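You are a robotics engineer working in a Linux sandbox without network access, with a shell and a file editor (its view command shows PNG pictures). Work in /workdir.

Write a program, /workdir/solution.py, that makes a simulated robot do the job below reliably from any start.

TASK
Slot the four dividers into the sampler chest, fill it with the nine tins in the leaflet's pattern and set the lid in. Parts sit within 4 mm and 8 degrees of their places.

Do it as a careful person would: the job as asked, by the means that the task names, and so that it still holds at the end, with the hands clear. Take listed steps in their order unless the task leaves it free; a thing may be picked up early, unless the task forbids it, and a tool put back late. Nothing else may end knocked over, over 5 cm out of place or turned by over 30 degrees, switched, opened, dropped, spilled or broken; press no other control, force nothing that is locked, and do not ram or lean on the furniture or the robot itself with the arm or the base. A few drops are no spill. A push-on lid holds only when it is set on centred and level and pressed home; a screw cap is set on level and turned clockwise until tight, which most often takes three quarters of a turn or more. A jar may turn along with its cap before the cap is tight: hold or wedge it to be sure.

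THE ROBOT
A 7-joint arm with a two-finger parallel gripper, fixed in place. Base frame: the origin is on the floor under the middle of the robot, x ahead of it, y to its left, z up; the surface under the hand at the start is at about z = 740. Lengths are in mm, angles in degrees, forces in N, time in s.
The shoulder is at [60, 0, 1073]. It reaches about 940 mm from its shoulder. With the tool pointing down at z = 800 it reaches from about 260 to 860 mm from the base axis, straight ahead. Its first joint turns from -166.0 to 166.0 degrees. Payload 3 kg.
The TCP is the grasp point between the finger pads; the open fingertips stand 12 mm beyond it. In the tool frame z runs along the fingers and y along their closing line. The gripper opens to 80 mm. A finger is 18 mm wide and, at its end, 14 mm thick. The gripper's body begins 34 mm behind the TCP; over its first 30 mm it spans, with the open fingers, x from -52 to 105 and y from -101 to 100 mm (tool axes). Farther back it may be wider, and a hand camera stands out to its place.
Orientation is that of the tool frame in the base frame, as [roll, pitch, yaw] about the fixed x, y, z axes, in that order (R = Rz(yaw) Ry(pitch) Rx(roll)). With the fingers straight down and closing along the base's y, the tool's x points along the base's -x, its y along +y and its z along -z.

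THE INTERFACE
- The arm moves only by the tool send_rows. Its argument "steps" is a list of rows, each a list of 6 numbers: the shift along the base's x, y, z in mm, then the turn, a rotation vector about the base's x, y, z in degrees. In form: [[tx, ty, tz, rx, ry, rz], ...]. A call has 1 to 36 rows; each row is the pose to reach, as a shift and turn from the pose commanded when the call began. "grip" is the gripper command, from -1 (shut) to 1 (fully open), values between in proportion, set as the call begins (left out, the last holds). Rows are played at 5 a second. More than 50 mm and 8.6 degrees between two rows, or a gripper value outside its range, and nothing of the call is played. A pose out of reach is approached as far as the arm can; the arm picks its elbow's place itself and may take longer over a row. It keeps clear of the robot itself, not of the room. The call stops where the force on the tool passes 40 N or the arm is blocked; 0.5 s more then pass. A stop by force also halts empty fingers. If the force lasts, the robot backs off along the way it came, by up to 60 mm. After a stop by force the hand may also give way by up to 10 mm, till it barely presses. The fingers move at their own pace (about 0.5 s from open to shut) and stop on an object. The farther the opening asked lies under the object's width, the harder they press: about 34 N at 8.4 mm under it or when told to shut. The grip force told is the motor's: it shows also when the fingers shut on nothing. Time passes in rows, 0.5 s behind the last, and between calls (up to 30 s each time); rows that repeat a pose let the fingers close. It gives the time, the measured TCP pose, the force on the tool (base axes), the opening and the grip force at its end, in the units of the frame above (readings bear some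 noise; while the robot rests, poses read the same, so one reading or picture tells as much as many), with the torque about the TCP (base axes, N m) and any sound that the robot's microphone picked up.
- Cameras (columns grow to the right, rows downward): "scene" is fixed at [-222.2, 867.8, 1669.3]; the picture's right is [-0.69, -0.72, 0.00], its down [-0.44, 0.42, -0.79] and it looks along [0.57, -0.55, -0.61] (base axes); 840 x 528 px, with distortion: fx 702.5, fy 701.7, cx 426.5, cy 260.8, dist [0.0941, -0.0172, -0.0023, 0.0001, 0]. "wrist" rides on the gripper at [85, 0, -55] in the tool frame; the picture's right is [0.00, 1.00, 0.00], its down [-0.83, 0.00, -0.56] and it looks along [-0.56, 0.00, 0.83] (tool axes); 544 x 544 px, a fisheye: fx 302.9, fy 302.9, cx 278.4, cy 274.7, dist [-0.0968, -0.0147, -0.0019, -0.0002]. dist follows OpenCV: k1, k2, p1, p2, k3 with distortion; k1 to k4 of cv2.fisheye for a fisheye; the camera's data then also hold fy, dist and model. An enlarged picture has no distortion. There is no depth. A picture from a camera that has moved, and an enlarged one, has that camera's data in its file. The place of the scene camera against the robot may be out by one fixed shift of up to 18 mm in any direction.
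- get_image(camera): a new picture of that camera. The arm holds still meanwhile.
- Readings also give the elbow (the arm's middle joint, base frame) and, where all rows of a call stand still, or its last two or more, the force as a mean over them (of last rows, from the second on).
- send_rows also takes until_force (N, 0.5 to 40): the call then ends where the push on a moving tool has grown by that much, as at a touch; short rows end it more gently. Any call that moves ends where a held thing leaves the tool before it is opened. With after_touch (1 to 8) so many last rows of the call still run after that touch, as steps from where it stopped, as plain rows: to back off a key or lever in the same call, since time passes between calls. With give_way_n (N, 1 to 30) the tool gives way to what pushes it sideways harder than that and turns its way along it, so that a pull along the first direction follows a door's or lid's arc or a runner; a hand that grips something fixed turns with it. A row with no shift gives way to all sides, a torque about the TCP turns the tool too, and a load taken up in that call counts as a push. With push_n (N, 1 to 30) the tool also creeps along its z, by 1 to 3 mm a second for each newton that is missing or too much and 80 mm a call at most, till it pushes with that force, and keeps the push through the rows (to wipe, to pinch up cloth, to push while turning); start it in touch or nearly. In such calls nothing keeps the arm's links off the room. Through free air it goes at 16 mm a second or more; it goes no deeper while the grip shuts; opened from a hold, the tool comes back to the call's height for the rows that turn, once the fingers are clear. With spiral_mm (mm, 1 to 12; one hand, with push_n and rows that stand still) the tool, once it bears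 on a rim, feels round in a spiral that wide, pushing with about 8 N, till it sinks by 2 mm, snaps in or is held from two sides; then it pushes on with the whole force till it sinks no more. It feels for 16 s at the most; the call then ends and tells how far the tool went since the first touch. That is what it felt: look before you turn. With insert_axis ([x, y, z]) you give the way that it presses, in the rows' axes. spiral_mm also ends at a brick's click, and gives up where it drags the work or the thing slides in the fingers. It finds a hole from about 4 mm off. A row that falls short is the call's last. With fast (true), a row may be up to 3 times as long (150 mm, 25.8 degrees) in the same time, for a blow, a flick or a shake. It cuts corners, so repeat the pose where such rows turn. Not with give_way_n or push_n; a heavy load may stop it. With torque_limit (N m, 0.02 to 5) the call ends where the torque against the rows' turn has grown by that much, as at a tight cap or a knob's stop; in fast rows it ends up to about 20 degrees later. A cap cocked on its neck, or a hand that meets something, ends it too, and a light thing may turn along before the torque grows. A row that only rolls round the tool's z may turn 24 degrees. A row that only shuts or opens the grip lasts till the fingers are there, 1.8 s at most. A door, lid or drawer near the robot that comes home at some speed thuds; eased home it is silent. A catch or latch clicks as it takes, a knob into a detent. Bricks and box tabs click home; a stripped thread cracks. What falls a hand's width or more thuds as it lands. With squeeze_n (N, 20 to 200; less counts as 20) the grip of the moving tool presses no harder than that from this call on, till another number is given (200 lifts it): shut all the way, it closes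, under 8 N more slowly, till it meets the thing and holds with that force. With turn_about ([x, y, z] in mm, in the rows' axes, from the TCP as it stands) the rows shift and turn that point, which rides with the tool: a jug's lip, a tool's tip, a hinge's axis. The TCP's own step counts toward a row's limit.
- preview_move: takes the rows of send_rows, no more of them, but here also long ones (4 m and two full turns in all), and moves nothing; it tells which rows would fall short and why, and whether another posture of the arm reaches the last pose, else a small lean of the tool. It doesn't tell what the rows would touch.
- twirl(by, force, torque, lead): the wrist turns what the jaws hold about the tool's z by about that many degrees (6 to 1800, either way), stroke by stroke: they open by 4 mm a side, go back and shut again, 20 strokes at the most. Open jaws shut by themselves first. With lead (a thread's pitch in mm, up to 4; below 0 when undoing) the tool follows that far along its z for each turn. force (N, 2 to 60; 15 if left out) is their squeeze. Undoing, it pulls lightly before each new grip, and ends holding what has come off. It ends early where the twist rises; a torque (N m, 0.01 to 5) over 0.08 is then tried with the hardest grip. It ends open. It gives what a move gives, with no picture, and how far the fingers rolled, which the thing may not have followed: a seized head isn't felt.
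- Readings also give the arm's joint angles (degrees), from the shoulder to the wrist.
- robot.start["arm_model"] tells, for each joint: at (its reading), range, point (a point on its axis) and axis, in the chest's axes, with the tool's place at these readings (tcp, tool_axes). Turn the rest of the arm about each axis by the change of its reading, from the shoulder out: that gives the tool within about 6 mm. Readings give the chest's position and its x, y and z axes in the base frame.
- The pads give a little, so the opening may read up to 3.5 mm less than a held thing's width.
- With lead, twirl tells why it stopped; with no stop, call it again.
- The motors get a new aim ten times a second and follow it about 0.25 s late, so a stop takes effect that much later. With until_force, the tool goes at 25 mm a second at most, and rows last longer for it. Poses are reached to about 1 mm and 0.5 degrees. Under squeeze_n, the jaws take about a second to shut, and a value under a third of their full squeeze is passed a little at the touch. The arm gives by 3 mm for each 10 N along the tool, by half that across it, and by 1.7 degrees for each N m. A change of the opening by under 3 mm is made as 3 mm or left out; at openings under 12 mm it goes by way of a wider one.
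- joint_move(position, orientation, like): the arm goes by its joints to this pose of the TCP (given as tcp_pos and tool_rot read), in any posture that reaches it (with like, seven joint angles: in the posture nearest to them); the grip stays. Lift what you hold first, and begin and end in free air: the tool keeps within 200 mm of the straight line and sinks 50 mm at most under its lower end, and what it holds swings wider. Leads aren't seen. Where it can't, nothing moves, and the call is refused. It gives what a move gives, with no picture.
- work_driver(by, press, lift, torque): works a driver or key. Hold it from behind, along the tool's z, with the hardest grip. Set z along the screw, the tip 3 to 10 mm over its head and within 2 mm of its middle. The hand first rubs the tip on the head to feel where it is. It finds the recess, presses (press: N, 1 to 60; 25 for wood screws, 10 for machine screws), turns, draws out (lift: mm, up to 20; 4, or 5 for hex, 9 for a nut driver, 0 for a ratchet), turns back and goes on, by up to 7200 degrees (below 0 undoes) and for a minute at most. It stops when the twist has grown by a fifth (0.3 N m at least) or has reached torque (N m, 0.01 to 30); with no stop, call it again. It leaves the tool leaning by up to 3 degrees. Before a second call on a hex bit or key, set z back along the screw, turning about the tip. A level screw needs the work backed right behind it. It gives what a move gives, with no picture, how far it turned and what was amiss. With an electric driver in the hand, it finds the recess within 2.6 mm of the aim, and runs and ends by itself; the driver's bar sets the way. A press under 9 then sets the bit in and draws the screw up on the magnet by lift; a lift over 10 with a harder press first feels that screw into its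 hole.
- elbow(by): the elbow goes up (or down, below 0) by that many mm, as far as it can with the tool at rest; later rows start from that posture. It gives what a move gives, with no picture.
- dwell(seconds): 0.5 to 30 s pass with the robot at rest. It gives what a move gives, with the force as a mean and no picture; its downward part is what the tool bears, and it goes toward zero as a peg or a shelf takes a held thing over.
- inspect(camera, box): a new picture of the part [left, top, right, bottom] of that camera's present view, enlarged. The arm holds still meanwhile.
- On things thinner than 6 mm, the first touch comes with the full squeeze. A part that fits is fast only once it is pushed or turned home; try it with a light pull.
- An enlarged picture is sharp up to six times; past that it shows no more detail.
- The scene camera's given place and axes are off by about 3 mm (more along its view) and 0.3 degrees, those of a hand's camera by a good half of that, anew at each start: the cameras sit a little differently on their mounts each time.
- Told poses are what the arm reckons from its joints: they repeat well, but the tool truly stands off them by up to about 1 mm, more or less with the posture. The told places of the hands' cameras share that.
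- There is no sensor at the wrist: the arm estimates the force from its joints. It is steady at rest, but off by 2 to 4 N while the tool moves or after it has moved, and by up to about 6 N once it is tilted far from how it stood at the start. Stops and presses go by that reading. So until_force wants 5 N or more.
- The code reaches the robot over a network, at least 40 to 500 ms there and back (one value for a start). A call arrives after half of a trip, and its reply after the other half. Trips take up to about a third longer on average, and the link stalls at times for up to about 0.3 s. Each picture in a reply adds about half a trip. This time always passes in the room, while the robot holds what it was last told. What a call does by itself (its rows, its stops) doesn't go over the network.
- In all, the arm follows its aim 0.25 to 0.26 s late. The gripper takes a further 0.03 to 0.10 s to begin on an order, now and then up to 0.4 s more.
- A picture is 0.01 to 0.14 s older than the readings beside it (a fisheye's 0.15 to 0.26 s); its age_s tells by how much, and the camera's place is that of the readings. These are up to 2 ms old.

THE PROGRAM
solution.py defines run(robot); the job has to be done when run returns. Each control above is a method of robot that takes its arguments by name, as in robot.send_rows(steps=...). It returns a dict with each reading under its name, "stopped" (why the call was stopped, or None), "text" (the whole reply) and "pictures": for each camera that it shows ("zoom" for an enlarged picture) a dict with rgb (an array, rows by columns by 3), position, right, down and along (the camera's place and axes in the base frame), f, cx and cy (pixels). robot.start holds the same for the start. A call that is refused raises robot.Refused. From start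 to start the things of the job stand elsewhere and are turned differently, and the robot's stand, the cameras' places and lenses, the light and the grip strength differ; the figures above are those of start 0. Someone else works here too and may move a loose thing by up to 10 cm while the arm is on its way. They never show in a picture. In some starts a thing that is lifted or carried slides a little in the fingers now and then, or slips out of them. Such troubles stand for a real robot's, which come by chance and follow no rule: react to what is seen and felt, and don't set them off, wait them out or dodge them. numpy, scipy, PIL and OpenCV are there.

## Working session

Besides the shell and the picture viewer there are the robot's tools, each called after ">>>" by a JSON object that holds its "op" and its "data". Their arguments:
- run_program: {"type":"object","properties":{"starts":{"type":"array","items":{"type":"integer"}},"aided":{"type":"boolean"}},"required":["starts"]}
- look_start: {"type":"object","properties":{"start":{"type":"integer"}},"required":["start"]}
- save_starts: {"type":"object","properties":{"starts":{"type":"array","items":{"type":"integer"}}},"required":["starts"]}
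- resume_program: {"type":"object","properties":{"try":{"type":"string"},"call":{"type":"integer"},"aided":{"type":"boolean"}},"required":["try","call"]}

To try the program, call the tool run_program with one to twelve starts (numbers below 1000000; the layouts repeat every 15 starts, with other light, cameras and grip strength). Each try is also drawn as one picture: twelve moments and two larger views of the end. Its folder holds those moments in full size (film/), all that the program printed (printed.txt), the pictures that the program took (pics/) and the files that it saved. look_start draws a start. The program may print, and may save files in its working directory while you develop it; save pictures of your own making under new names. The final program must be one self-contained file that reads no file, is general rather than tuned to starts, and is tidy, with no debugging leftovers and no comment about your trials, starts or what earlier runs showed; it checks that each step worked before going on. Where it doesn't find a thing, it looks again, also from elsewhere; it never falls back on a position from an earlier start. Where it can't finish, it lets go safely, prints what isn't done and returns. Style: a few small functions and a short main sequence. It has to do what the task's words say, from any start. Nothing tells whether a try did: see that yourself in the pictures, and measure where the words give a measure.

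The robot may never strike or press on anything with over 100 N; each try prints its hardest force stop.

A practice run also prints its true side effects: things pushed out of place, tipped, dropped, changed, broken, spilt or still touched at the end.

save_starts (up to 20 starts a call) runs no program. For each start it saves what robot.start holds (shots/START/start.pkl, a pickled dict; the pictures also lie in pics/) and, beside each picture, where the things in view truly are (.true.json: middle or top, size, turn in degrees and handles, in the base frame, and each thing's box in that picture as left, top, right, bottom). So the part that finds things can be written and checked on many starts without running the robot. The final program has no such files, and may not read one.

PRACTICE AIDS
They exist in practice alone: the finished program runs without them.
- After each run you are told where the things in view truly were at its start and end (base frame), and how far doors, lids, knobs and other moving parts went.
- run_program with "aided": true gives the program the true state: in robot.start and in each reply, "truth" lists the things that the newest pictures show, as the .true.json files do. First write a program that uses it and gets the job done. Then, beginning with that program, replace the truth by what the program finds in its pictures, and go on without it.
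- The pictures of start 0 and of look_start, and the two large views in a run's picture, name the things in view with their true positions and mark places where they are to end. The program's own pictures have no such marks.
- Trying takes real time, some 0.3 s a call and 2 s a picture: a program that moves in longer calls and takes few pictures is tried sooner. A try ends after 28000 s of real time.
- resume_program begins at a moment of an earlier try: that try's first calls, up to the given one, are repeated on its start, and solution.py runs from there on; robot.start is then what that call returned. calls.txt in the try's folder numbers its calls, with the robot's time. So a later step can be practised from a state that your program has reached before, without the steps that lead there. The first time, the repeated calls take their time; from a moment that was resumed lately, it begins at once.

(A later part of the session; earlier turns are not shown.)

View /tmp/a.png

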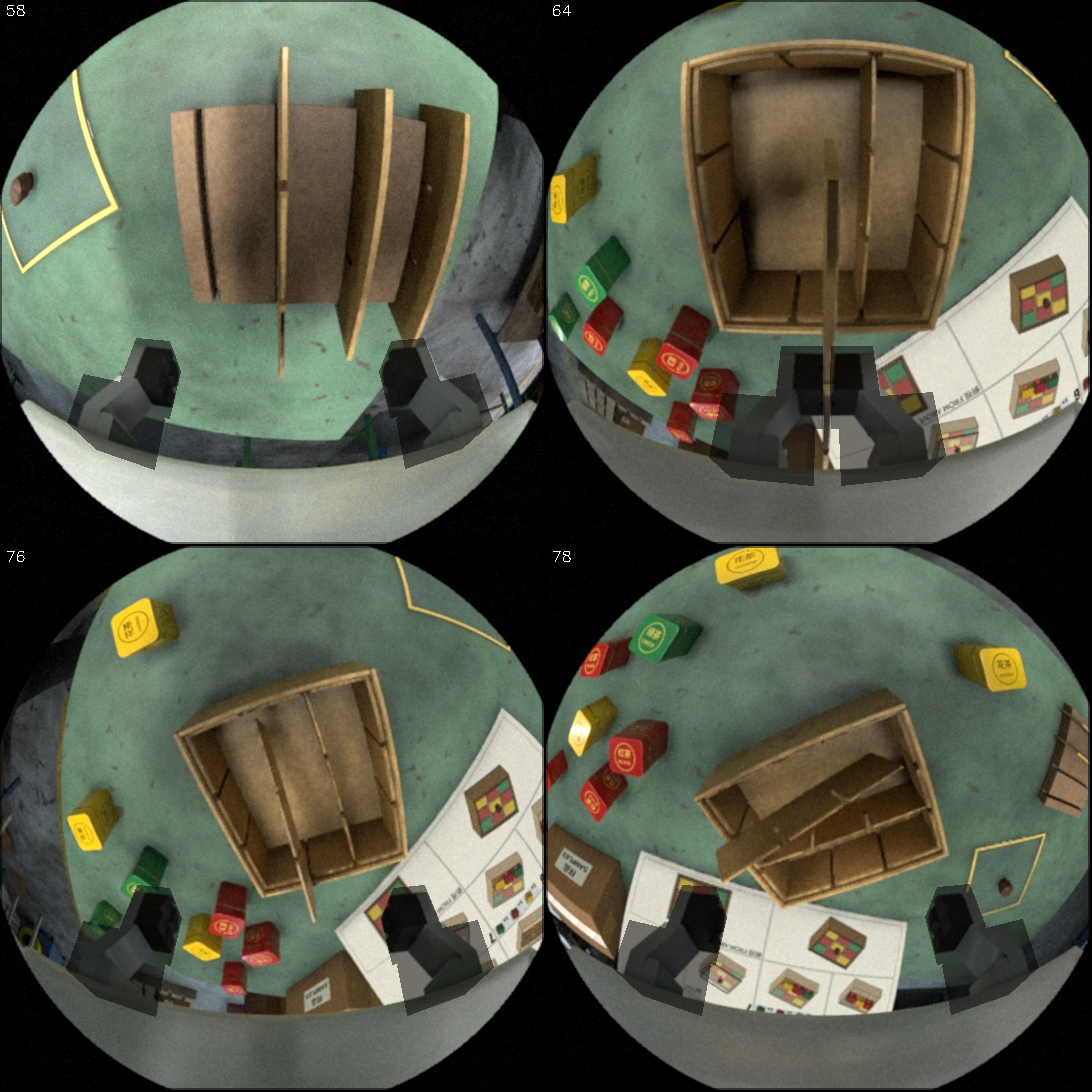

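```bash
cd /workdir; ls; wc -l src/*; cat src/a_geometry.py src/b_vision.py
```

```text
build.sh
dev
inj.sh
mont.py
old
pics
runs
shots
solution.py
src
start0
  139 src/a_geometry.py
  280 src/b_vision.py
  160 src/c_arm.py
  296 src/d_bench.py
  410 src/e_steps.py
 1285 total
"""Assembles the tea sampler chest: four dividers, nine tins in the leaflet's pattern, the lid.

Poses are 4x4 matrices in the base frame (mm, degrees). A part's frame lies in the middle of its
foot, x along its length and z up. The hand's frame lies at the TCP, with z back along the
fingers, y along their closing line and x pointing away from the hand camera.
Shapes are arrays of boxes, each given by its lowest and its highest corner.
"""
import contextlib
import itertools
from dataclasses import dataclass, field

import cv2
import numpy as np
from scipy import fft, ndimage, spatial
from scipy.spatial.transform import Rotation

TABLE = 740.0
SHOULDER = np.array([60.0, 0.0, 1073.0])

CHEST = (184.3, 154.3, 72.0)
CHEST_WALL, CHEST_FLOOR, CHEST_LEDGE = 5.0, 5.0, 66.0
CELL_PITCH = (56.5, 46.5)
TIN = (50.0, 40.0, 58.0)
LONG, SHORT = (173.0, 3.0, 52.0), (143.0, 3.0, 52.0)
RACK, RACK_FLOOR = (120.0, 150.0, 22.0), 8.0
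LID, KNOB = (173.0, 143.0, 4.0), (25.0, 25.0, 30.0)
SHEET, SHEET_LEAN = (423.0, 303.0), 30.0

CHANCE = np.random.default_rng(0)


class Mishap(Exception):
    """A step did not go as planned; the text says what was seen or felt."""


# ---------------------------------------------------------------- poses and shapes

def pose(x=0.0, y=0.0, z=0.0, yaw=0.0, pitch=0.0, roll=0.0):
    T = np.eye(4)
    T[:3, :3] = Rotation.from_euler("ZXY", [yaw, roll, pitch], degrees=True).as_matrix()
    T[:3, 3] = x, y, z
    return T


def pivoted(turns, pivots, places):
    """Many poses: each has its turn and brings its pivot point to its place."""
    poses = np.tile(np.eye(4), (len(turns), 1, 1))
    poses[:, :3, :3], poses[:, :3, 3] = turns.as_matrix(), places - turns.apply(pivots)
    return poses


def apply(T, points):
    return np.asarray(points, float) @ T[:3, :3].T + T[:3, 3]


def between(A, B):
    """Pose B as seen from pose A."""
    return np.linalg.inv(A) @ B


def shifted(T, x=0.0, y=0.0, z=0.0):
    return T + np.outer((x, y, z, 0), (0, 0, 0, 1))


def blend(A, B, share):
    """The pose this share of the straight way from A to B."""
    D = between(A, B)
    D[:3, :3] = Rotation.from_rotvec(Rotation.from_matrix(D[:3, :3]).as_rotvec() * share).as_matrix()
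    D[:3, 3] *= share
    return A @ D


def apart(A, B):
    """Distance and angle between two poses."""
    D = between(A, B)
    return np.linalg.norm(D[:3, 3]), np.degrees(Rotation.from_matrix(D[:3, :3]).magnitude())


def near(A, B, distance, angle):
    return bool(np.all(np.less(apart(A, B), (distance, angle))))


def heading(T):
    return Rotation.from_matrix(T[:3, :3]).as_euler("ZXY", degrees=True)[0]


def upright(T):
    return T[2, 2] > 0.997


def bearing(point):
    return np.degrees(np.arctan2(point[1] - SHOULDER[1], point[0] - SHOULDER[0]))


def radial(distance, direction, z):
    """A pose at this distance and bearing from the arm's first joint, facing outward."""
    return pose(*SHOULDER[:2], z, direction) @ pose(distance)


def lattice(xs, ys, zs):
    return np.stack(np.meshgrid(xs, ys, zs, indexing="ij"), -1).reshape(-1, 3).astype(float)


def spread(low, high, step):
    """Points that fill a box, at most a step apart."""
    return lattice(*(np.linspace(a, b, int(np.ceil((b - a) / step)) + 1) for a, b in zip(low, high)))


def extent(size, margin=0.0):
    """The box of a part in its own frame."""
    x, y = size[0] / 2 + margin, size[1] / 2 + margin
    return np.array([(-x, -y, 0), (x, y, size[2])])


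def gaps(T, shape, points):
    """How far each point lies outside a shape that stands at T."""
    local = T[:3, :3].T @ (np.reshape(points, (-1, 3)) - T[:3, 3]).T
    outside = local - np.clip(local, shape[:, 0, :, None], shape[:, 1, :, None])
    return np.sqrt((outside ** 2).sum(1).min(0))


def lowest(T, shape):
    return T[2, 3] + (shape * T[2, :3]).min(1).sum(1).min()


def above(T, shape, height):
    """T moved up or down until the shape's lowest corner is at this height."""
    return shifted(T, z=height - lowest(T, shape))


def upper_side(T, shape):
    """Points on those faces of a shape that look upward."""
    points = apply(T, np.concatenate([spread(*box, 9) for box in shape]))
    return points[gaps(T, shape, points + [0, 0, 1]) > 0.3]


def clearance(T, shape, obstacles):
    """Least distance from a shape to the obstacle points and to the table."""
    return gaps(T, shape, obstacles).min(initial=lowest(T, shape) - TABLE)
# ---------------------------------------------------------------- pictures

CAMERA, CAMERA_TILT, FAR = pose(-85, 0, 55), 34.2, 9999


class View:
    """A picture of the hand camera.

    mount corrects the camera's told seat on the hand; depth tells how far each pixel sees freely.
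    """

    def __init__(self, picture, hand, mount):
        self.lens, self.mount, self.seat = picture, mount, hand @ CAMERA
        axes = np.array([picture["right"], picture["down"], picture["along"]]).T
        told = pose(*picture["position"])
        told[:3, :3] = Rotation.from_matrix(axes).as_matrix()
        self.optics = between(self.seat, told)
        self.tones = np.log(picture["rgb"].astype(np.float32) + 8)
        self.depth = np.zeros(self.tones.shape[:2], np.float32)
        self.depth[2:-2, 2:-2] = FAR

    def pixels(self, points):
        q = apply(np.linalg.inv(self.seat @ self.mount @ self.optics), points)
        xy = q[..., :2] / np.maximum(q[..., 2:], 1e-3)
        if self.lens.get("model") == "fisheye":
            r = np.sqrt(xy[..., :1] ** 2 + xy[..., 1:] ** 2 + 1e-12)
            angle = np.arctan(r)
            xy = xy * angle * np.polyval([*self.lens["dist"][::-1], 1], angle ** 2) / r
        return np.clip(xy * self.lens["f"] + [self.lens["cx"] - 0.5, self.lens["cy"] - 0.5], -FAR, FAR)

    def hide(self, points):
        """Marks what lies behind the hull of these points as out of sight."""
        cv2.fillConvexPoly(self.depth, cv2.convexHull(np.int32(self.pixels(points))), 0)

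    def cells(self, points):
        column, row = np.moveaxis(np.int32(self.pixels(points)).clip(0, len(self.depth) - 1), -1, 0)
        return row, column

    def distances(self, points):
        """For each pixel, the distance to a solid given as close-set points."""
        points, distances = points[self.sees(points)], np.full_like(self.depth, FAR)
        np.minimum.at(distances, self.cells(points), np.linalg.norm(points - self.seat[:3, 3], axis=1))
        return ndimage.minimum_filter(distances, int(self.lens["f"] / 100) * 2 + 1)

    def sees(self, points):
        """Which points lie in the picture, inside the lens circle and behind nothing known."""
        local = apply(np.linalg.inv(self.seat @ pose(pitch=-CAMERA_TILT)), points)
        x, y, z = np.moveaxis(local, -1, 0)
        unhidden = np.linalg.norm(local, axis=-1) < self.depth[self.cells(points)]
        return unhidden & (np.hypot(x, y) < -1.7 * z) & (x < -0.85 * z)

    def shows(self, model):
        """Which samples of an edge model are in sight and turned to the camera."""
        sight = self.seat[:3, 3] - model[..., POINT, :]
        front, beyond = ((model[..., face, :] * sight).sum(-1) for face in (FACE, BEYOND))
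        return (front > 0.25 * np.linalg.norm(sight, axis=-1)) & (beyond <= 0) & self.sees(model[..., POINT, :])

    def sample(self, points, image=None):
        """Logarithmic RGB, or an image of the same size, at a two-dimensional array of points."""
        image, uv = self.tones if image is None else image, np.float32(self.pixels(points))
        return cv2.remap(image, uv, None, cv2.INTER_LINEAR, borderMode=cv2.BORDER_REPLICATE)


def raster(T, half_x, half_y, step):
    """A grid of points in the plane of T."""
    x, y = np.meshgrid(np.arange(-half_x, half_x, step), np.arange(-half_y, half_y, step))
    return apply(T, np.stack([x, y, 0 * x], -1))


def table_tone(views):
    """The table's colour, which all other colours are judged against."""
    tones = np.concatenate([view.tones[60:340:3, 100:440:3].reshape(-1, 3) for view in views])
    greenness = tones[:, 1] - (tones[:, 0] + tones[:, 2]) / 2
    return np.median(tones[greenness > np.percentile(greenness, 70)], axis=0)


def has_colour(tones, table, colour):
    red, green, blue = np.moveaxis(tones - table, -1, 0)
    warm, cool = red - green, blue - green
    return {"red": (warm > 0.62) & (cool > 0.25 - 0.65 * warm),
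            "yellow": (warm > 0.15) & (warm < 0.65) & (cool < -0.7),
            "green": (warm < -0.12) & (cool < -0.1),
            "brown": (warm > 0.3) & (cool < 0.02),
            "wood": (warm > 0.2) & (warm < 0.6) & (cool < -0.12) & (cool > -0.65),
            "gold": (warm > 0.15) & (warm < 0.6) & (cool < -0.15) & (green > 0.1),
            "table": (np.abs(warm) < 0.1) & (np.abs(cool) < 0.1),
            "white": (green > 0.3) & (warm > 0.08) & (cool > -0.05)}[colour]


def columns(views, points, colour, heights):
    """Over a raster: the share of views in which the column of these heights has the colour."""
    table, votes, count = table_tone(views), 0, 0
    for view in views:
        layers = [points + [0, 0, height] for height in heights]
        hits = np.mean([has_colour(view.sample(layer), table, colour) for layer in layers], 0)
        seen = view.sees(layers[0]) & view.sees(layers[-1])
        votes, count = votes + seen * (hits > 0.7), count + seen
    return votes / np.maximum(count, 1)


# ---------------------------------------------------------------- edge models
# A model is an array of edge samples, each of five vectors: its point, the way across the edge,
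# the normal of its face, that of the face beyond the edge (which has to be out of sight; zero for
# print), and the tint that falls off across the edge (zero where any change of colour counts).

POINT, ACROSS, FACE, BEYOND, TINT = range(5)
WOOD, PLY, GOLD = (1, 0, 0), (1.5, 0, -1), (1, 0.3, -0.6)
PAINT_TINT = {"red": (1, -1, 0), "green": (-1, 1, 0), "yellow": (1, 0, -1)}
PRINT_TINT = {"red": (0, 1, 0), "green": (1, 0, 0), "yellow": (-0.7, -0.7, 0)}


def moved(T, model):
    """The model at a pose, or at each of many poses."""
    placed = np.broadcast_to(model, T.shape[:-2] + model.shape).copy()
    placed[..., :TINT, :] = np.einsum("...ij,skj->...ski", T[..., :3, :3], model[:, :TINT], optimize=True)
    placed[..., POINT, :] += T[..., None, :3, 3]
    return placed


def edge_pair(length, width, tint, step=3.0, rim=False):
    """Two edges along x, a width apart; the tint lies between them, or outside if width < 0."""
    return np.array([[(x, side * width / 2, 0), (0, side, 0), (0, 0, 1), (0, side * rim, 0), tint]
                     for side in (-1, 1) for x in np.linspace(-length / 2, length / 2, int(length / step) + 2)])


def outline(length, width, z, tint, step=3.0, rim=False):
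    sides = edge_pair(max(abs(length) - 10, 1), width, tint, step, rim)
    ends = edge_pair(max(abs(width) - 10, 1), length, tint, step, rim)
    return np.r_[moved(pose(z=z), sides), moved(pose(z=z, yaw=90), ends)]


def ring(radius, tint):
    dash = edge_pair(0, 0.95, tint)[::2]
    return np.concatenate([moved(pose(yaw=turn) @ pose(y=radius), dash) for turn in np.arange(0, 360, 7.5)])


def side_face(size, quarter):
    """The frame in the middle of a box's side: x along it, y up and z out of it."""
    return pose(yaw=90 * quarter) @ pose(0, -size[1 - quarter % 2] / 2, size[2] / 2, roll=90)


def tin_outline(colour):
    size, paint = (48.4, 38.4, TIN[2]), PAINT_TINT[colour]
    end = outline(*size[:2], 0, paint, 1.5, rim=True)
    sides = [moved(side_face(size, quarter), outline(size[quarter % 2] - 1.5, size[2] - 1, 0, paint, 1.5, rim=True))
             for quarter in range(4)]
    return np.concatenate([moved(pose(z=size[2]), end), moved(pose(roll=180), end)] + sides)


def tin_marks(colour):
    """The rings printed on a tin's top and wide sides, and the seam of its cap."""
    ink, sides = PRINT_TINT[colour], [side_face(TIN, quarter) @ pose(z=-0.3) for quarter in range(4)]
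    return np.concatenate([moved(pose(z=TIN[2]), ring(14.72, ink))]
                          + [moved(side @ pose(y=-6.8), ring(14.1, ink)) for side in sides[::2]]
                          + [moved(side @ pose(y=14), edge_pair(26, 1.3, ink, 1)) for side in sides])


def divider_outline(size):
    side = outline(size[0], size[2], 0, PLY, rim=True)
    return np.concatenate([moved(side_face(size, quarter), side) for quarter in (0, 2)])


def divider_marks(size, notch_x, notch_y):
    """A divider's four narrow faces, and the notches in its sides."""
    top = np.r_[outline(*size, WOOD), moved(pose(z=size[2], yaw=90), edge_pair(1, size[0], WOOD, 0.3))]
    foot, end = (edge_pair(length - 10, size[1], PLY, rim=True) for length in size[::2])
    notch = moved(pose(yaw=90), edge_pair(18, -3.6, WOOD, 1))
    return np.concatenate([top, moved(pose(roll=180), foot)]
                          + [moved(side_face(size, quarter) @ pose(yaw=90), end) for quarter in (1, 3)]
                          + [moved(side_face(size, quarter) @ pose(x, notch_y), notch)
                             for quarter in (0, 2) for x in (-notch_x, notch_x)])


CHEST_RIM = outline(*CHEST, WOOD, rim=True)
CHEST_BAND = np.r_[CHEST_RIM, outline(10 - CHEST[0], 10 - CHEST[1], CHEST[2], WOOD)]
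RACK_RIM = outline(*RACK, (1, -1, 0), rim=True)
LID_FRAME = np.r_[outline(170.3, 140.3, LID[2], GOLD), outline(-160.6, -130.6, LID[2], GOLD)]
SHEET_FACE = pose(roll=90 - SHEET_LEAN) @ pose(y=SHEET[1] / 2)
SHEET_BORDER = moved(SHEET_FACE, outline(*SHEET, 0, (0.4, 0.2, 0.4), step=6))


# ---------------------------------------------------------------- matching and fitting

def slope_field(views, points, tint):
    """Direction of the tint's fall over a raster as complex numbers, averaged over the views."""
    total, count = 0, 1e-3
    for view in views:
        tone = cv2.GaussianBlur(view.sample(points) @ np.float32(tint), (0, 0), 0.8)
        dy, dx = np.gradient(-tone)
        seen = ndimage.binary_erosion(view.sees(points), iterations=2)
        total = total + seen * (dx + 1j * dy) / (np.hypot(dx, dy) + 0.03)
        count = count + seen
    return total / np.maximum(count, 1)


def match(views, model, T, half_x, half_y, step, yaws=(0,)):
    """Searches the plane of T for a flat model; gives the best pose and its score (0 to 1)."""
    size = np.linalg.norm(model[:, POINT, :2], axis=1).max() + 2 * step
    points = raster(T @ pose(z=model[0, POINT, 2]), half_x + size, half_y + size, step)
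    shape = [fft.next_fast_len(n) for n in points.shape[:2]]
    tints, kinds = np.unique(model[:, TINT], axis=0, return_inverse=True)
    fields = fft.fft2(np.complex64([slope_field(views, points, tint) for tint in tints]), shape)
    rim, best = int(size / step), (-1.0, T)
    for yaw in yaws:
        turned = moved(pose(yaw=yaw), model)
        cells = np.round(turned[:, POINT, 1::-1] / step).astype(int)
        kernels = np.zeros_like(fields)
        np.add.at(kernels, (kinds.ravel(), *cells.T), turned[:, ACROSS] @ [1, 1j, 0])
        scores = fft.ifft2((fields * fft.fft2(kernels).conj()).sum(0)).real / len(model)
        scores = scores[rim:points.shape[0] - rim, rim:points.shape[1] - rim]
        row, column = np.unravel_index(scores.argmax(), scores.shape)
        if scores[row, column] > best[0]:
            x, y = apply(np.linalg.inv(T), points[row + rim, column + rim])[:2]
            best = float(scores[row, column]), T @ pose(x, y, 0, yaw)
    return best[1], best[0]


def fall(change, tints):
    """How much of a change of colour is a fall of the tints."""
    return np.where(tints.any(-1), -(change * tints).sum(-1), np.linalg.norm(change, axis=-1))


def find_edges(view, model, reach):
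    """Looks across each edge sample; gives the offsets and strengths of the edges there."""
    offsets = np.linspace(-reach, reach, 41)
    points = model[:, None, POINT] + offsets[:, None] * model[:, None, ACROSS]
    pixel = np.linalg.norm(np.diff(view.pixels(points[:, 19:21]), axis=1), axis=-1)
    blur = np.clip(0.9 / (np.median(pixel) + 1e-9), 1, 5)
    change = ndimage.gaussian_filter1d(view.sample(points), blur, 1, order=1, mode="nearest")
    slopes = fall(change, model[:, None, TINT])
    peak = (slopes * (1 - 0.3 * (offsets / reach) ** 2)).argmax(1).clip(1, 39)
    before, at, after = (slopes[np.arange(len(model)), peak + k] for k in (-1, 0, 1))
    fine = np.clip((after - before) / (4 * at - 2 * before - 2 * after + 1e-9), -1, 1)
    return offsets[peak] + fine * reach / 20, np.where((peak > 1) & (peak < 39), at * blur * 2.5, 0)


def edge_errors(view, model, T, reach):
    """Finds the model's edges; gives a function of the pose that tells how far off they lie."""
    placed = moved(T, model)
    shown = view.shows(placed)
    offset, strength = find_edges(view, placed, reach)
    found = shown & (strength > 0.04)
    across, along = placed[found, ACROSS], np.cross(placed[found, ACROSS], placed[found, FACE])
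    point = placed[found, POINT] + offset[found, None] * across
    uv = view.pixels(point)
    normal = (view.pixels(point + 0.1 * along) - uv) @ [[0, 1], [-1, 0]]
    normal /= np.abs(((view.pixels(point + 0.1 * across) - uv) * normal).sum(1))[:, None] * 10 + 1e-9
    return lambda P: ((view.pixels(apply(P, model[found, POINT])) - uv) * normal).sum(1), shown.sum()


def fit(views, model, T, give, reaches, about=None, mount_give=(0,) * 6):
    """Fits a pose to the edges in the views; gives it and the share of the edges that agree.

    give is how far each of the six pose numbers may plausibly be off, in the frame about.
    With mount_give the camera's seat on the hand is fitted as well.
    """
    about = T if about is None else about
    local, mount = between(about, T), views[0].mount
    scale = np.r_[give, mount_give]

    def posed(x):
        for view in views:
            view.mount = mount @ pose(*(x * scale)[6:])
        return about @ pose(*(x * scale)[:6]) @ local

    x, free = np.zeros(12), np.eye(12)[scale > 0]
    for reach in reaches:
        measures, shown = zip(*(edge_errors(view, model, posed(x), reach) for view in views))

        def errors(x):
            P = posed(x)
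            return np.concatenate([measure(P) for measure in measures]) / reach

        for _ in range(4):
            error = errors(x)
            slopes = np.array([errors(x + 0.01 * step) - error for step in free]) / 0.01
            weighted = slopes / (1 + (5 * error) ** 2)
            x -= np.linalg.solve(weighted @ slopes.T + np.eye(len(free)), weighted @ error + free @ x) @ free
    agreeing = (np.abs(errors(x)) < 1 / 3).sum()
    return posed(x), agreeing / max(sum(shown), 40)
```

```bash
cd /workdir; cat src/c_arm.py src/d_bench.py
```

```text
# ---------------------------------------------------------------- the hand's shape and reach

UPPER_ARM, FOREARM, TWISTS = 326.6, 392.8, (-95, 185)
BODY_BOXES = np.array([[(-34, -101, 34), (52, 101, 130)],
                       [(-105, -25, 34), (-34, 25, 100)],
                       [(-70, -70, 130), (70, 70, 300)]])


def finger_boxes(gap, stroke=0):
    """The fingers at an opening, with the room that each sweeps as it opens by a stroke."""
    y = gap / 2
    one = np.array([[(-9, y, -12), (9, y + stroke + 14, 11)], [(-11, y + 3, 11), (11, y + stroke + 30, 34)]])
    return np.concatenate([one, np.sort(one * [1, -1, 1], axis=1)])


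def polar(T):
    """Distance, bearing and height of the TCP; twist, lean and roll of the hand."""
    yaw, roll, pitch = Rotation.from_matrix(T[:3, :3]).as_euler("ZXY", degrees=True)
    direction = bearing(T[:3, 3])
    twist = (yaw - direction + 135) % 360 - 135
    return np.array([np.hypot(*(T[:2, 3] - SHOULDER[:2])), direction, T[2, 3], twist, pitch, roll])


def strain(T):
    """How hard a pose of the hand is for the arm: 0 when easy, over 1 when out of reach."""
    inward = (SHOULDER - T[:3, 3]) @ T[:3, :2]
    wrist = apply(T, (*88 * inward / np.hypot(*inward), 207)) - SHOULDER
    stretch, outward = np.linalg.norm(wrist), wrist[:2] / np.hypot(*wrist[:2])
    spanned = np.clip((stretch ** 2 + FOREARM ** 2 - UPPER_ARM ** 2) / (2 * stretch * FOREARM), -1, 1)
    slope = np.arccos(spanned) - np.arcsin(wrist[2] / stretch) + 0.21
    x, y = np.r_[np.cos(slope) * outward, -np.sin(slope)] @ T[:3, :2]
    bend = np.r_[np.sin(slope) * outward, np.cos(slope)] @ T[:3, 2]
    twist = (135 - np.degrees(np.arctan2(y, x))) % 360 - 135
    return max(0, (stretch - 680) / 32, (360 - stretch) / 80, (abs(twist - 45) - 125) / 27, (0.3 - bend) / 0.18)


def sweep(A, B, bulge):
    """Rows from A to B round the arm's first joint, bulging inward and upward by so much."""
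    a, b = polar(A), polar(B)

    def rows(count):
        shares = np.linspace(0, 1, count + 1)[:, None]
        way = a + shares * (b - a) + np.sin(np.pi * shares) * [-bulge[0], 0, bulge[1], 0, 0, 0]
        return [radial(*p[:3]) @ pose(0, 0, 0, *p[3:]) for p in way]

    steps = [np.divide(apart(P, Q), (36, 7.5)).max() for P, Q in itertools.pairwise(rows(12))]
    return rows(int(max(steps) * 12) + 1)[1:]


# ---------------------------------------------------------------- the arm

class Arm:
    """Moves the hand and takes its pictures; load is the part held, hold the hand's pose on it."""

    def __init__(self, robot):
        self.robot, self.mount, self.load, self.hold = robot, np.eye(4), None, None
        self.note(robot.start)
        self.aim = self.hand
        self.finder = View(robot.start["pictures"]["wrist"], self.hand, self.mount)

    def note(self, reply):
        tool = Rotation.from_euler("xyz", [reply["tool_rot"]], degrees=True)
        self.hand = pivoted(tool, np.zeros(3), reply["tcp_pos"])[0] @ pose(pitch=180)
        self.gap = reply["finger_gap"]

    def play(self, poses, **options):
        """Goes through the poses; tells whether it came to the last one."""
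        for first in range(0, len(poses), 36):
            batch, gap = poses[first:first + 36], self.gap
            turns = Rotation.from_matrix([P[:3, :3] @ self.aim[:3, :3].T for P in batch])
            rows = np.c_[[P[:3, 3] - self.aim[:3, 3] for P in batch], turns.as_rotvec(degrees=True)]
            reply = self.robot.send_rows(steps=rows.tolist(), **options)
            self.note(reply)
            arrived = not reply["stopped"] and near(self.hand, batch[-1], 4, 3)
            steady = arrived and near(self.hand, batch[-1], 1.3, 0.7)
            self.aim = blend(batch[-1], self.hand, 0.2) if steady else self.hand
            if self.load and (self.gap < max(gap / 2, 1) or "left the tool" in str(reply["stopped"])):
                self.unload()
                raise Mishap("it left the fingers")
            if not arrived:
                return False
        return True

    def slide(self, T, step=15.0, **options):
        """Goes straight to T; tells whether it got there."""
        count = int(np.divide(apart(self.aim, T), (step, 5)).max()) + 1
        return self.play([blend(self.aim, T, (k + 1) / count) for k in range(count)], **options)

    def feel(self, T, step=4.0):
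        """Goes slowly toward T and stops at a touch; gives how far over T it ends."""
        self.slide(T, step, until_force=10)
        return self.hand[2, 3] - T[2, 3]

    def probe(self):
        """Feels round in a small spiral for the opening under the load, and pushes it in."""
        self.play([self.aim] * 2, push_n=10, spiral_mm=4, insert_axis=[0, 0, -1])
        self.slide(shifted(self.aim, z=3))

    def grip(self, gap):
        self.play([self.aim], grip=min(gap / 40 - 1, 1))

    def shape(self):
        return np.r_[finger_boxes(self.gap), BODY_BOXES]

    def held(self):
        """The pose of the load."""
        return self.hand @ np.linalg.inv(self.hold)

    def unload(self):
        self.load.pose, self.load = self.held(), None

    def over(self, T, height):
        """T moved up or down until the hand and its load just clear this height."""
        depth = lowest(T, self.shape())
        if self.load:
            depth = min(depth, lowest(T @ np.linalg.inv(self.hold), self.load.kind.shape))
        return shifted(T, z=height - depth)

    def room(self, T, obstacles):
        """Clearance of the hand and its load with the hand at T."""
        room = clearance(T, self.shape(), obstacles)
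        if self.load:
            room = min(room, clearance(T @ np.linalg.inv(self.hold), self.load.kind.shape, obstacles))
        return room

    def travel(self, T, obstacles, **options):
        """Goes to T through free air by the least detour that keeps its distance."""
        wanted = min(self.room(self.aim, obstacles), self.room(T, obstacles), 18) - 3
        for bulge in sorted(itertools.product((0, 40, 90, 150, 230), (0, 25, 70, 150)), key=sum):
            way = sweep(self.aim, T, bulge)
            if all(strain(P) < 1.1 and self.room(P, obstacles) >= wanted for P in way[:-1]):
                if self.play(way + [T], **options):
                    return
                break
        self.untangle()
        raise Mishap("the arm has no free way")

    def untangle(self):
        """Rises, and goes by the joints to a plain posture high over the table."""
        self.slide(self.over(self.aim, TABLE + 330))
        direction = bearing(self.hand[:3, 3])
        with contextlib.suppress(self.robot.Refused):
            self.note(self.robot.joint_move(position=radial(480, direction, TABLE + 400)[:3, 3].tolist(),
                                            orientation=[180, 0, direction - 180],
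                                            like=[direction, 0, 0, 110, 0, 70, 0]))
            self.aim = self.hand

    def look(self, points=None):
        """A new picture, enlarged on the points where they fill little of it."""
        self.finder.seat = self.hand @ CAMERA
        uv = self.finder.pixels(points).clip(0, 543) if points is not None else None
        if uv is not None and 8 < np.ptp(uv, axis=0).min() and np.ptp(uv, axis=0).max() < 340:
            box = np.int32([uv.min(0), uv.max(0)]).ravel().tolist()
            picture = self.robot.inspect(camera="wrist", box=box)["pictures"]["zoom"]
        else:
            picture = self.robot.get_image(camera="wrist")["pictures"]["wrist"]
        view = View(picture, self.hand, self.mount)
        for box in finger_boxes(self.gap):
            view.hide(apply(self.hand, spread(*box, 50)))
        return view
# ---------------------------------------------------------------- the parts

CUBE = Rotation.create_group("O")
LEANS = (0, 12, -12, 22, -22, 30, -30, 38, -38, 45, -45)


@dataclass(eq=False)
class Hold:
    """A way to hold a part: a spot on one of its faces, and the hand's pose on that spot."""
    spot: np.ndarray
    hand: np.ndarray
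    width: float
    cost: float


@dataclass(eq=False)
class Kind:
    name: str
    colour: str
    shape: np.ndarray
    outline: np.ndarray
    marks: np.ndarray
    holds: list

    def __post_init__(self):
        self.model, self.height = np.r_[self.outline, self.marks], self.shape[:, 1, 2].max()
        self.top, self.middle = self.model[self.model[:, FACE, 2] > 0.9], np.array([0, 0, self.height / 2])
        self.holds = sorted(self.holds, key=lambda hold: hold.cost)


@dataclass(eq=False)
class Part:
    """A loose part. It is lost while its pose is a guess; shunned are the grips that failed on it."""
    kind: Kind
    pose: np.ndarray
    lost: bool = False
    slid: bool = False
    shunned: list = field(default_factory=list)

    def __post_init__(self):
        self.origin = self.pose


def holds_at(spot, width, cost, shape, depths=(20, 12)):
    """Yields the holds at a spot that keep the hand's body off the part; a leaning or shallow one costs more."""
    points = np.concatenate([spread(*box, 6) for box in shape])
    for lean, depth in itertools.product(LEANS, depths):
        hand = above(pose(pitch=lean), finger_boxes(0), -depth)
        if gaps(spot @ hand, BODY_BOXES, points).min() > 3:
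            yield Hold(spot, hand, width, cost + max(lean / 30, -lean / 15) + (20 - depth) / 4)


def box_holds(size):
    """Yields the holds on all faces of a box that fit between the fingers."""
    for turn in pivoted(CUBE, np.zeros(3), (0, 0, size[2] / 2)):
        length, width, height = size @ np.abs(turn[:3, :3])
        for shift in (0, -0.326, 0.326, -0.44, 0.44) if width < 70 else ():
            yield from holds_at(turn @ pose(shift * length, 0, height / 2), width, 16 * shift ** 2 + 1 - turn[2, 2],
                                extent(size)[None], (20, 12, 4.5) if height < 5 else (20, 12))


LONG_DIVIDER, SHORT_DIVIDER = DIVIDERS = [
    Kind(name, "wood", extent(size)[None], divider_outline(size), divider_marks(size, *notch), box_holds(size))
    for name, size, notch in (("long divider", LONG, (28.25, 13)), ("short divider", SHORT, (23.25, -13)))]
TIN_HOLDS = list(box_holds(TIN))
TINS = {colour: Kind(f"{colour} tin", colour, extent(TIN)[None], tin_outline(colour), tin_marks(colour), TIN_HOLDS)
        for colour in PAINT_TINT}
LID_SHAPE = np.array([extent(LID), extent(KNOB)])
KNOB_HOLDS = [hold for turn in range(0, 360, 30) for hold in holds_at(pose(z=KNOB[2], yaw=turn), KNOB[0], 0, LID_SHAPE)]
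COVER = Kind("lid", "gold", LID_SHAPE, LID_FRAME, LID_FRAME[:0], KNOB_HOLDS)

CELLS = [(column, row) for row in (1, 0, -1) for column in (-1, 0, 1)]
RACK_SLOTS = [(kind, pose(0, y, RACK_FLOOR))
              for kind, y in ((LONG_DIVIDER, 60), (LONG_DIVIDER, 20), (SHORT_DIVIDER, -20), (SHORT_DIVIDER, -60))]
CHEST_SHAPE = np.array([extent((*CHEST[:2], CHEST_FLOOR))] + [
    np.sort(apply(side_face(CHEST, quarter), [(-x, -y, -CHEST_WALL), (x, y, 0)]), axis=0)
    for quarter in range(4) for x, y in [(CHEST[quarter % 2] / 2, CHEST[2] / 2)]])


# ---------------------------------------------------------------- finding things from above

def find_flat(views, model, area, what, turn=180):
    T, score = match(views, model, area, 330, 600, 2, range(0, turn, 3))
    if score < 0.3:
        raise Mishap(f"the {what} is not to be seen")
    return fit(views, model, T, (5, 5, 0, 3, 0, 0), (5, 3))[0]


def find_leaflet(views, area):
    """The pose of the leaflet's foot: the spot where a white sheet best fills its outline."""
    table = table_tone(views)
    inside = lattice(np.linspace(-195, 195, 6), np.linspace(-135, 135, 4), [0])
    beside = lattice((-230, 230), (-135, -45, 45), [0])
    front = lattice(np.linspace(-195, 195, 6), [-20], [0])
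    probes = np.r_[apply(SHEET_FACE, np.r_[inside, beside]), front]
    weights = np.r_[np.ones(len(inside)), -1.5 * np.ones(len(beside) + len(front))]
    spots = raster(area @ pose(200), 300, 400, 20).reshape(-1, 1, 3)
    best = (-np.inf, None)
    for yaw in heading(area) - 90 + np.arange(-60, 61, 6):
        points = spots + apply(pose(yaw=yaw), probes)
        scores = sum((view.sees(points) & has_colour(view.sample(points), table, "white")) @ weights
                     for view in views)
        if scores.max() > best[0]:
            best = scores.max(), pose(*spots[scores.argmax(), 0], yaw)
    T, share = fit(views, SHEET_BORDER, best[1], (15, 15, 0, 5, 0, 0), (25, 12, 6))
    if share < 0.3:
        raise Mishap("the leaflet is not to be seen")
    return T


def read_pattern(views, leaflet):
    """The colour of each cell in the leaflet's plan of the chest from above."""
    inks = {"green": (0.1, -0.1), "red": (0.58, 0.0), "yellow": (0.35, -0.4)}
    patches = np.array([(101 + 26 * column, -105 + 21.5 * row, 0) for column, row in CELLS])
    points = apply(leaflet @ SHEET_FACE, patches[:, None] + lattice((-8, 8), (-6, 0, 6), [0]))
    tones = [view.sample(points) for view in views if view.sees(points).all()]
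    if not tones:
        raise Mishap("the leaflet's plan is hidden")
    tones = np.median(np.concatenate(tones, 1), 1) - table_tone(views)
    return [min(inks, key=lambda ink: np.hypot(*(np.subtract(inks[ink], (r - g, b - g)))))
            for r, g, b in tones]


def find_tins(views, area, kind, count):
    """The clearest tins of a kind that stand on the table."""
    points, found = raster(area, 380, 620, 3), []
    votes = ndimage.gaussian_filter(columns(views, points, kind.colour, (12, 25, 38, 50)), 3)
    peaks, last = ndimage.label((votes == ndimage.maximum_filter(votes, 25)) & (votes > 0.25))
    for peak in range(1, last + 1):
        T, score = match(views, kind.top, pose(*points[peaks == peak][0]), 26, 26, 1, range(0, 180, 6))
        if score > 0.17:
            found.append((score, Part(kind, T)))
    if len(found) < count:
        raise Mishap(f"a {kind.name} is not to be seen")
    return [part for _, part in sorted(found, key=lambda entry: -entry[0])[:count]]


def find_tall_things(views, area, known):
    """Points on the carton: brown columns that stand clear of the known things."""
    points = raster(area, 500, 700, 12)
    tall = ndimage.binary_opening(columns(views, points, "brown", (30, 60, 90, 120)) > 0.7, np.ones((3, 3)))
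    for T, radius in known:
        tall &= np.linalg.norm(points - T[:3, 3], axis=-1) > radius
    return points[tall] + [0, 0, 135]


def find_table(views, area):
    """The lines that bound the table top, as far as it is seen."""
    points = raster(area, 340, 620, 10)
    bare = ndimage.minimum_filter(ndimage.median_filter(columns(views, points, "table", [0]), 3), 7) > 0.4
    return spatial.ConvexHull(points[bare, :2]).equations


class Bench:
    """What is known of the table: the chest, the loose parts and what else is in the way."""

    def __init__(self, views, area):
        chest = find_flat(views, CHEST_BAND, area, "chest")
        self.chest = chest if chest[:3, 1] @ area[:3, 0] > 0 else chest @ pose(yaw=180)
        leaflet = find_leaflet(views, area)
        self.pattern, self.placed = read_pattern(views, leaflet), []
        dividers = np.concatenate([moved(T, kind.top) for kind, T in RACK_SLOTS])
        self.rack = find_flat(views, dividers, area, "rack", 360)
        self.parts = [Part(kind, self.rack @ T) for kind, T in RACK_SLOTS]
        self.parts.append(Part(COVER, find_flat(views, LID_FRAME, area, "lid")))
        for colour, kind in TINS.items():
            self.parts += find_tins(views, area, kind, self.pattern.count(colour))
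        sheet = apply(leaflet @ SHEET_FACE, spread((-215, -150, 0), (215, 155, 0), 15))
        known = [(self.chest, 170), (self.rack, 160)] + [(part.pose, 60) for part in self.parts]
        self.fixtures = np.r_[sheet, find_tall_things(views, area, known)]
        self.edges, spots = find_table(views, area), raster(area, 300, 450, 10)
        self.bare = spots[self.on_table(spots, 50, (440, 720))]

    def on_table(self, points, margin, reach):
        """Which points lie over the table by this margin, and within this range of the arm's first joint."""
        inland = -(points[..., :2] @ self.edges[:, :2].T + self.edges[:, 2]).max(-1)
        distance = np.linalg.norm(points[..., :2] - SHOULDER[:2], axis=-1)
        return (inland > margin) & (distance > reach[0]) & (distance < reach[1])

    def refresh(self, views):
        """Measures anew those of the known things that the views show well; the dividers ride with the rack."""
        def refit(model, T, *others):
            fits = [fit(views, model, guess, (3, 3, 0, 2, 0, 0), (6, 3)) for guess in (T, *others)]
            found, share = max(fits, key=lambda entry: entry[1])
            return found if share > 0.5 else T

        rack = self.rack
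        self.chest, self.rack = (refit(rim, T, match(views, rim, T, 45, 45, 1.5, range(-20, 21, 2))[0])
                                 for rim, T in ((CHEST_RIM, self.chest), (RACK_RIM, rack)))
        for part in self.parts:
            if not part.lost:
                carried = self.rack @ between(rack, part.pose) if part.kind in DIVIDERS else part.pose
                part.pose = refit(part.kind.top, carried)

    def solids(self, but=None):
        """Pose, shape and colour of the chest, the rack and all parts but one."""
        return ([(self.chest, CHEST_SHAPE, "wood"), (self.rack, extent(RACK)[None], "brown")]
                + [(self.chest @ seat, kind.shape, kind.colour) for kind, seat in self.placed]
                + [(part.pose, part.kind.shape, part.kind.colour)
                   for part in self.parts if part is not but and not part.lost])

    def obstacles(self, but=None):
        return np.concatenate([upper_side(T, shape) for T, shape, _ in self.solids(but)] + [self.fixtures])

    def free_spots(self, part):
        """The roomiest spots of the table, well apart."""
        room, spots = spatial.KDTree(self.obstacles(but=part)[:, :2]).query(self.bare[:, :2])[0], []
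        while len(spots) < 3 and room.max(initial=0) > 45:
            spots.append(pose(*self.bare[room.argmax()]))
            room[np.linalg.norm(self.bare - spots[-1][:3, 3], axis=1) < 100] = 0
        return spots


# ---------------------------------------------------------------- finding a part that lies anyhow

class Search:
    """Looks for a part in any pose: it has to cover what shows its colour and is nothing known."""

    def __init__(self, views, kind, bench, table=None):
        self.views, self.kind, self.bench, self.probes = views, kind, bench, CHANCE.choice(kind.outline, 120)
        self.probes[:, POINT] -= CHANCE.uniform(1, 4 if kind is COVER else 18, (120, 1)) * self.probes[:, ACROSS]
        self.evidence, self.table = [], table_tone(views) if table is None else table
        clouds = [(apply(T, spread(*box, 3)), colour)
                  for T, shape, colour in bench.solids() for box in shape if colour != "gold"]
        alike = [cloud for cloud, colour in clouds if colour == kind.colour.replace("gold", "wood")]
        for view in views:
            unknown = view.distances(np.concatenate(alike + [np.zeros((0, 3))])) == FAR
            coloured = ndimage.grey_closing(has_colour(view.tones, self.table, kind.colour), int(view.lens["f"] / 60))
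            self.evidence.append(cv2.GaussianBlur(np.float32(np.where(coloured, unknown, -0.7)), (0, 0), 1))
            view.depth = np.minimum(view.depth, view.distances(np.concatenate([cloud for cloud, _ in clouds])) + 10)

    def support(self, points):
        """What each view says for or against the part being at these points."""
        return np.array([view.sees(points) * view.sample(points, evidence)
                         for view, evidence in zip(self.views, self.evidence)])

    def likeness(self, poses):
        probes = moved(poses, self.probes)
        sights = np.array([view.seat[:3, 3] - probes[..., POINT, :] for view in self.views])
        facing = (sights * probes[..., FACE, :]).sum(-1) / np.linalg.norm(sights, axis=-1)
        return (np.maximum(facing, 0) * self.support(probes[..., POINT, :])).sum(0).mean(1)

    def raised(self, poses):
        """The poses, lifted out of the table where they dip into it."""
        depths = (self.kind.shape[0] * poses[:, None, 2, :3]).min(1).sum(1)
        poses[:, 2, 3] = np.maximum(poses[:, 2, 3], TABLE - 1 - depths)
        return poses

    def climb(self, poses, step, keep):
        """Improves the best of the poses by random nudges; gives them, the best first."""
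        poses = poses[np.argsort(-self.likeness(poses))[:keep]]
        scores, levers = self.likeness(poses), np.linalg.norm(self.kind.shape[0, 1] * (1 - np.eye(3)), axis=1)
        for _ in range(30):
            nudges = CHANCE.normal(size=(keep, 6)) * step * CHANCE.choice([0, 0.4, 1.5], (keep, 6))
            pivots = CHANCE.choice(self.probes[:, POINT], keep)
            turns = Rotation.from_rotvec(nudges[:, 3:] / levers)
            tried = self.raised(poses @ pivoted(turns, pivots, pivots + nudges[:, :3]))
            gains = np.maximum(self.likeness(tried) - scores, 0)
            poses[gains > 0], scores = tried[gains > 0], scores + gains
        return poses[np.argsort(-scores)]

    def guesses(self, point, radius, count=10000):
        """The likeliest poses round a point that differ from each other."""
        layers = (raster(pose(*point[:2], TABLE + z), radius, radius, 4) for z in range(2, 130, 4))
        spots = np.concatenate([layer[self.support(layer).sum(0) > 1.4] for layer in layers])
        clear = spatial.KDTree(self.bench.fixtures[:, :2]).query(spots[:, :2])[0] > 15
        spots, guesses = spots[clear & self.bench.on_table(spots, -60, (300, 900))], []
        if len(spots):
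            tilts = Rotation.from_rotvec(CHANCE.normal(size=(count, 3)) * CHANCE.choice([0, 0.4], (count, 1)))
            yaws = Rotation.from_euler("z", CHANCE.uniform(0, 2 * np.pi, (count, 1)))
            turns = tilts * yaws * CUBE[CHANCE.integers(len(CUBE), size=count)]
            poses = self.raised(pivoted(turns, CHANCE.choice(self.probes[:, POINT], count), CHANCE.choice(spots, count)))
            for step, keep in ((10, 500), (5, 200), (2.5, 100)):
                poses = self.climb(poses, step, keep)
            while len(poses) and len(guesses) < 4:
                guesses.append(poses[0])
                middles = poses[:, :3, :3] @ self.kind.middle + poses[:, :3, 3]
                poses = poses[np.linalg.norm(middles - middles[0], axis=1) > 5]
        return guesses

    def best_of(self, guesses):
        """Fits each guess to the edges; gives the best pose, its share of edges and how credible it is."""
        poses, shares = map(np.array, zip(*(
            fit(self.views, self.kind.model, T, (3, 3, 3, 4, 4, 4), (6, 3), about=T @ pose(*self.kind.middle))
            for T in guesses)))
        probes = moved(poses, self.probes)[..., POINT, :]
        taken = np.min([gaps(T, shape, probes) for T, shape, _ in self.bench.solids()], 0) < 1.5
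        credit = self.likeness(poses) + 0.1 - 0.3 * taken.reshape(len(poses), -1).mean(1)
        best = np.argmax(shares * np.sqrt(credit.clip(0)) * np.where(poses[:, 2, 2] < -0.9, 0.87, 1))
        return poses[best], shares[best], credit[best]

    def result(self, guesses):
        """The best of the guesses, turned over in whichever way shows the part's marks."""
        T, size = self.best_of(guesses)[0], np.ptp(self.kind.shape[0], axis=0)
        flips = pivoted(CUBE, self.kind.middle, self.kind.middle)
        return self.best_of(T @ flips[np.abs(size @ np.abs(flips[:, :3, :3]) - size).max(1) < 20])
```

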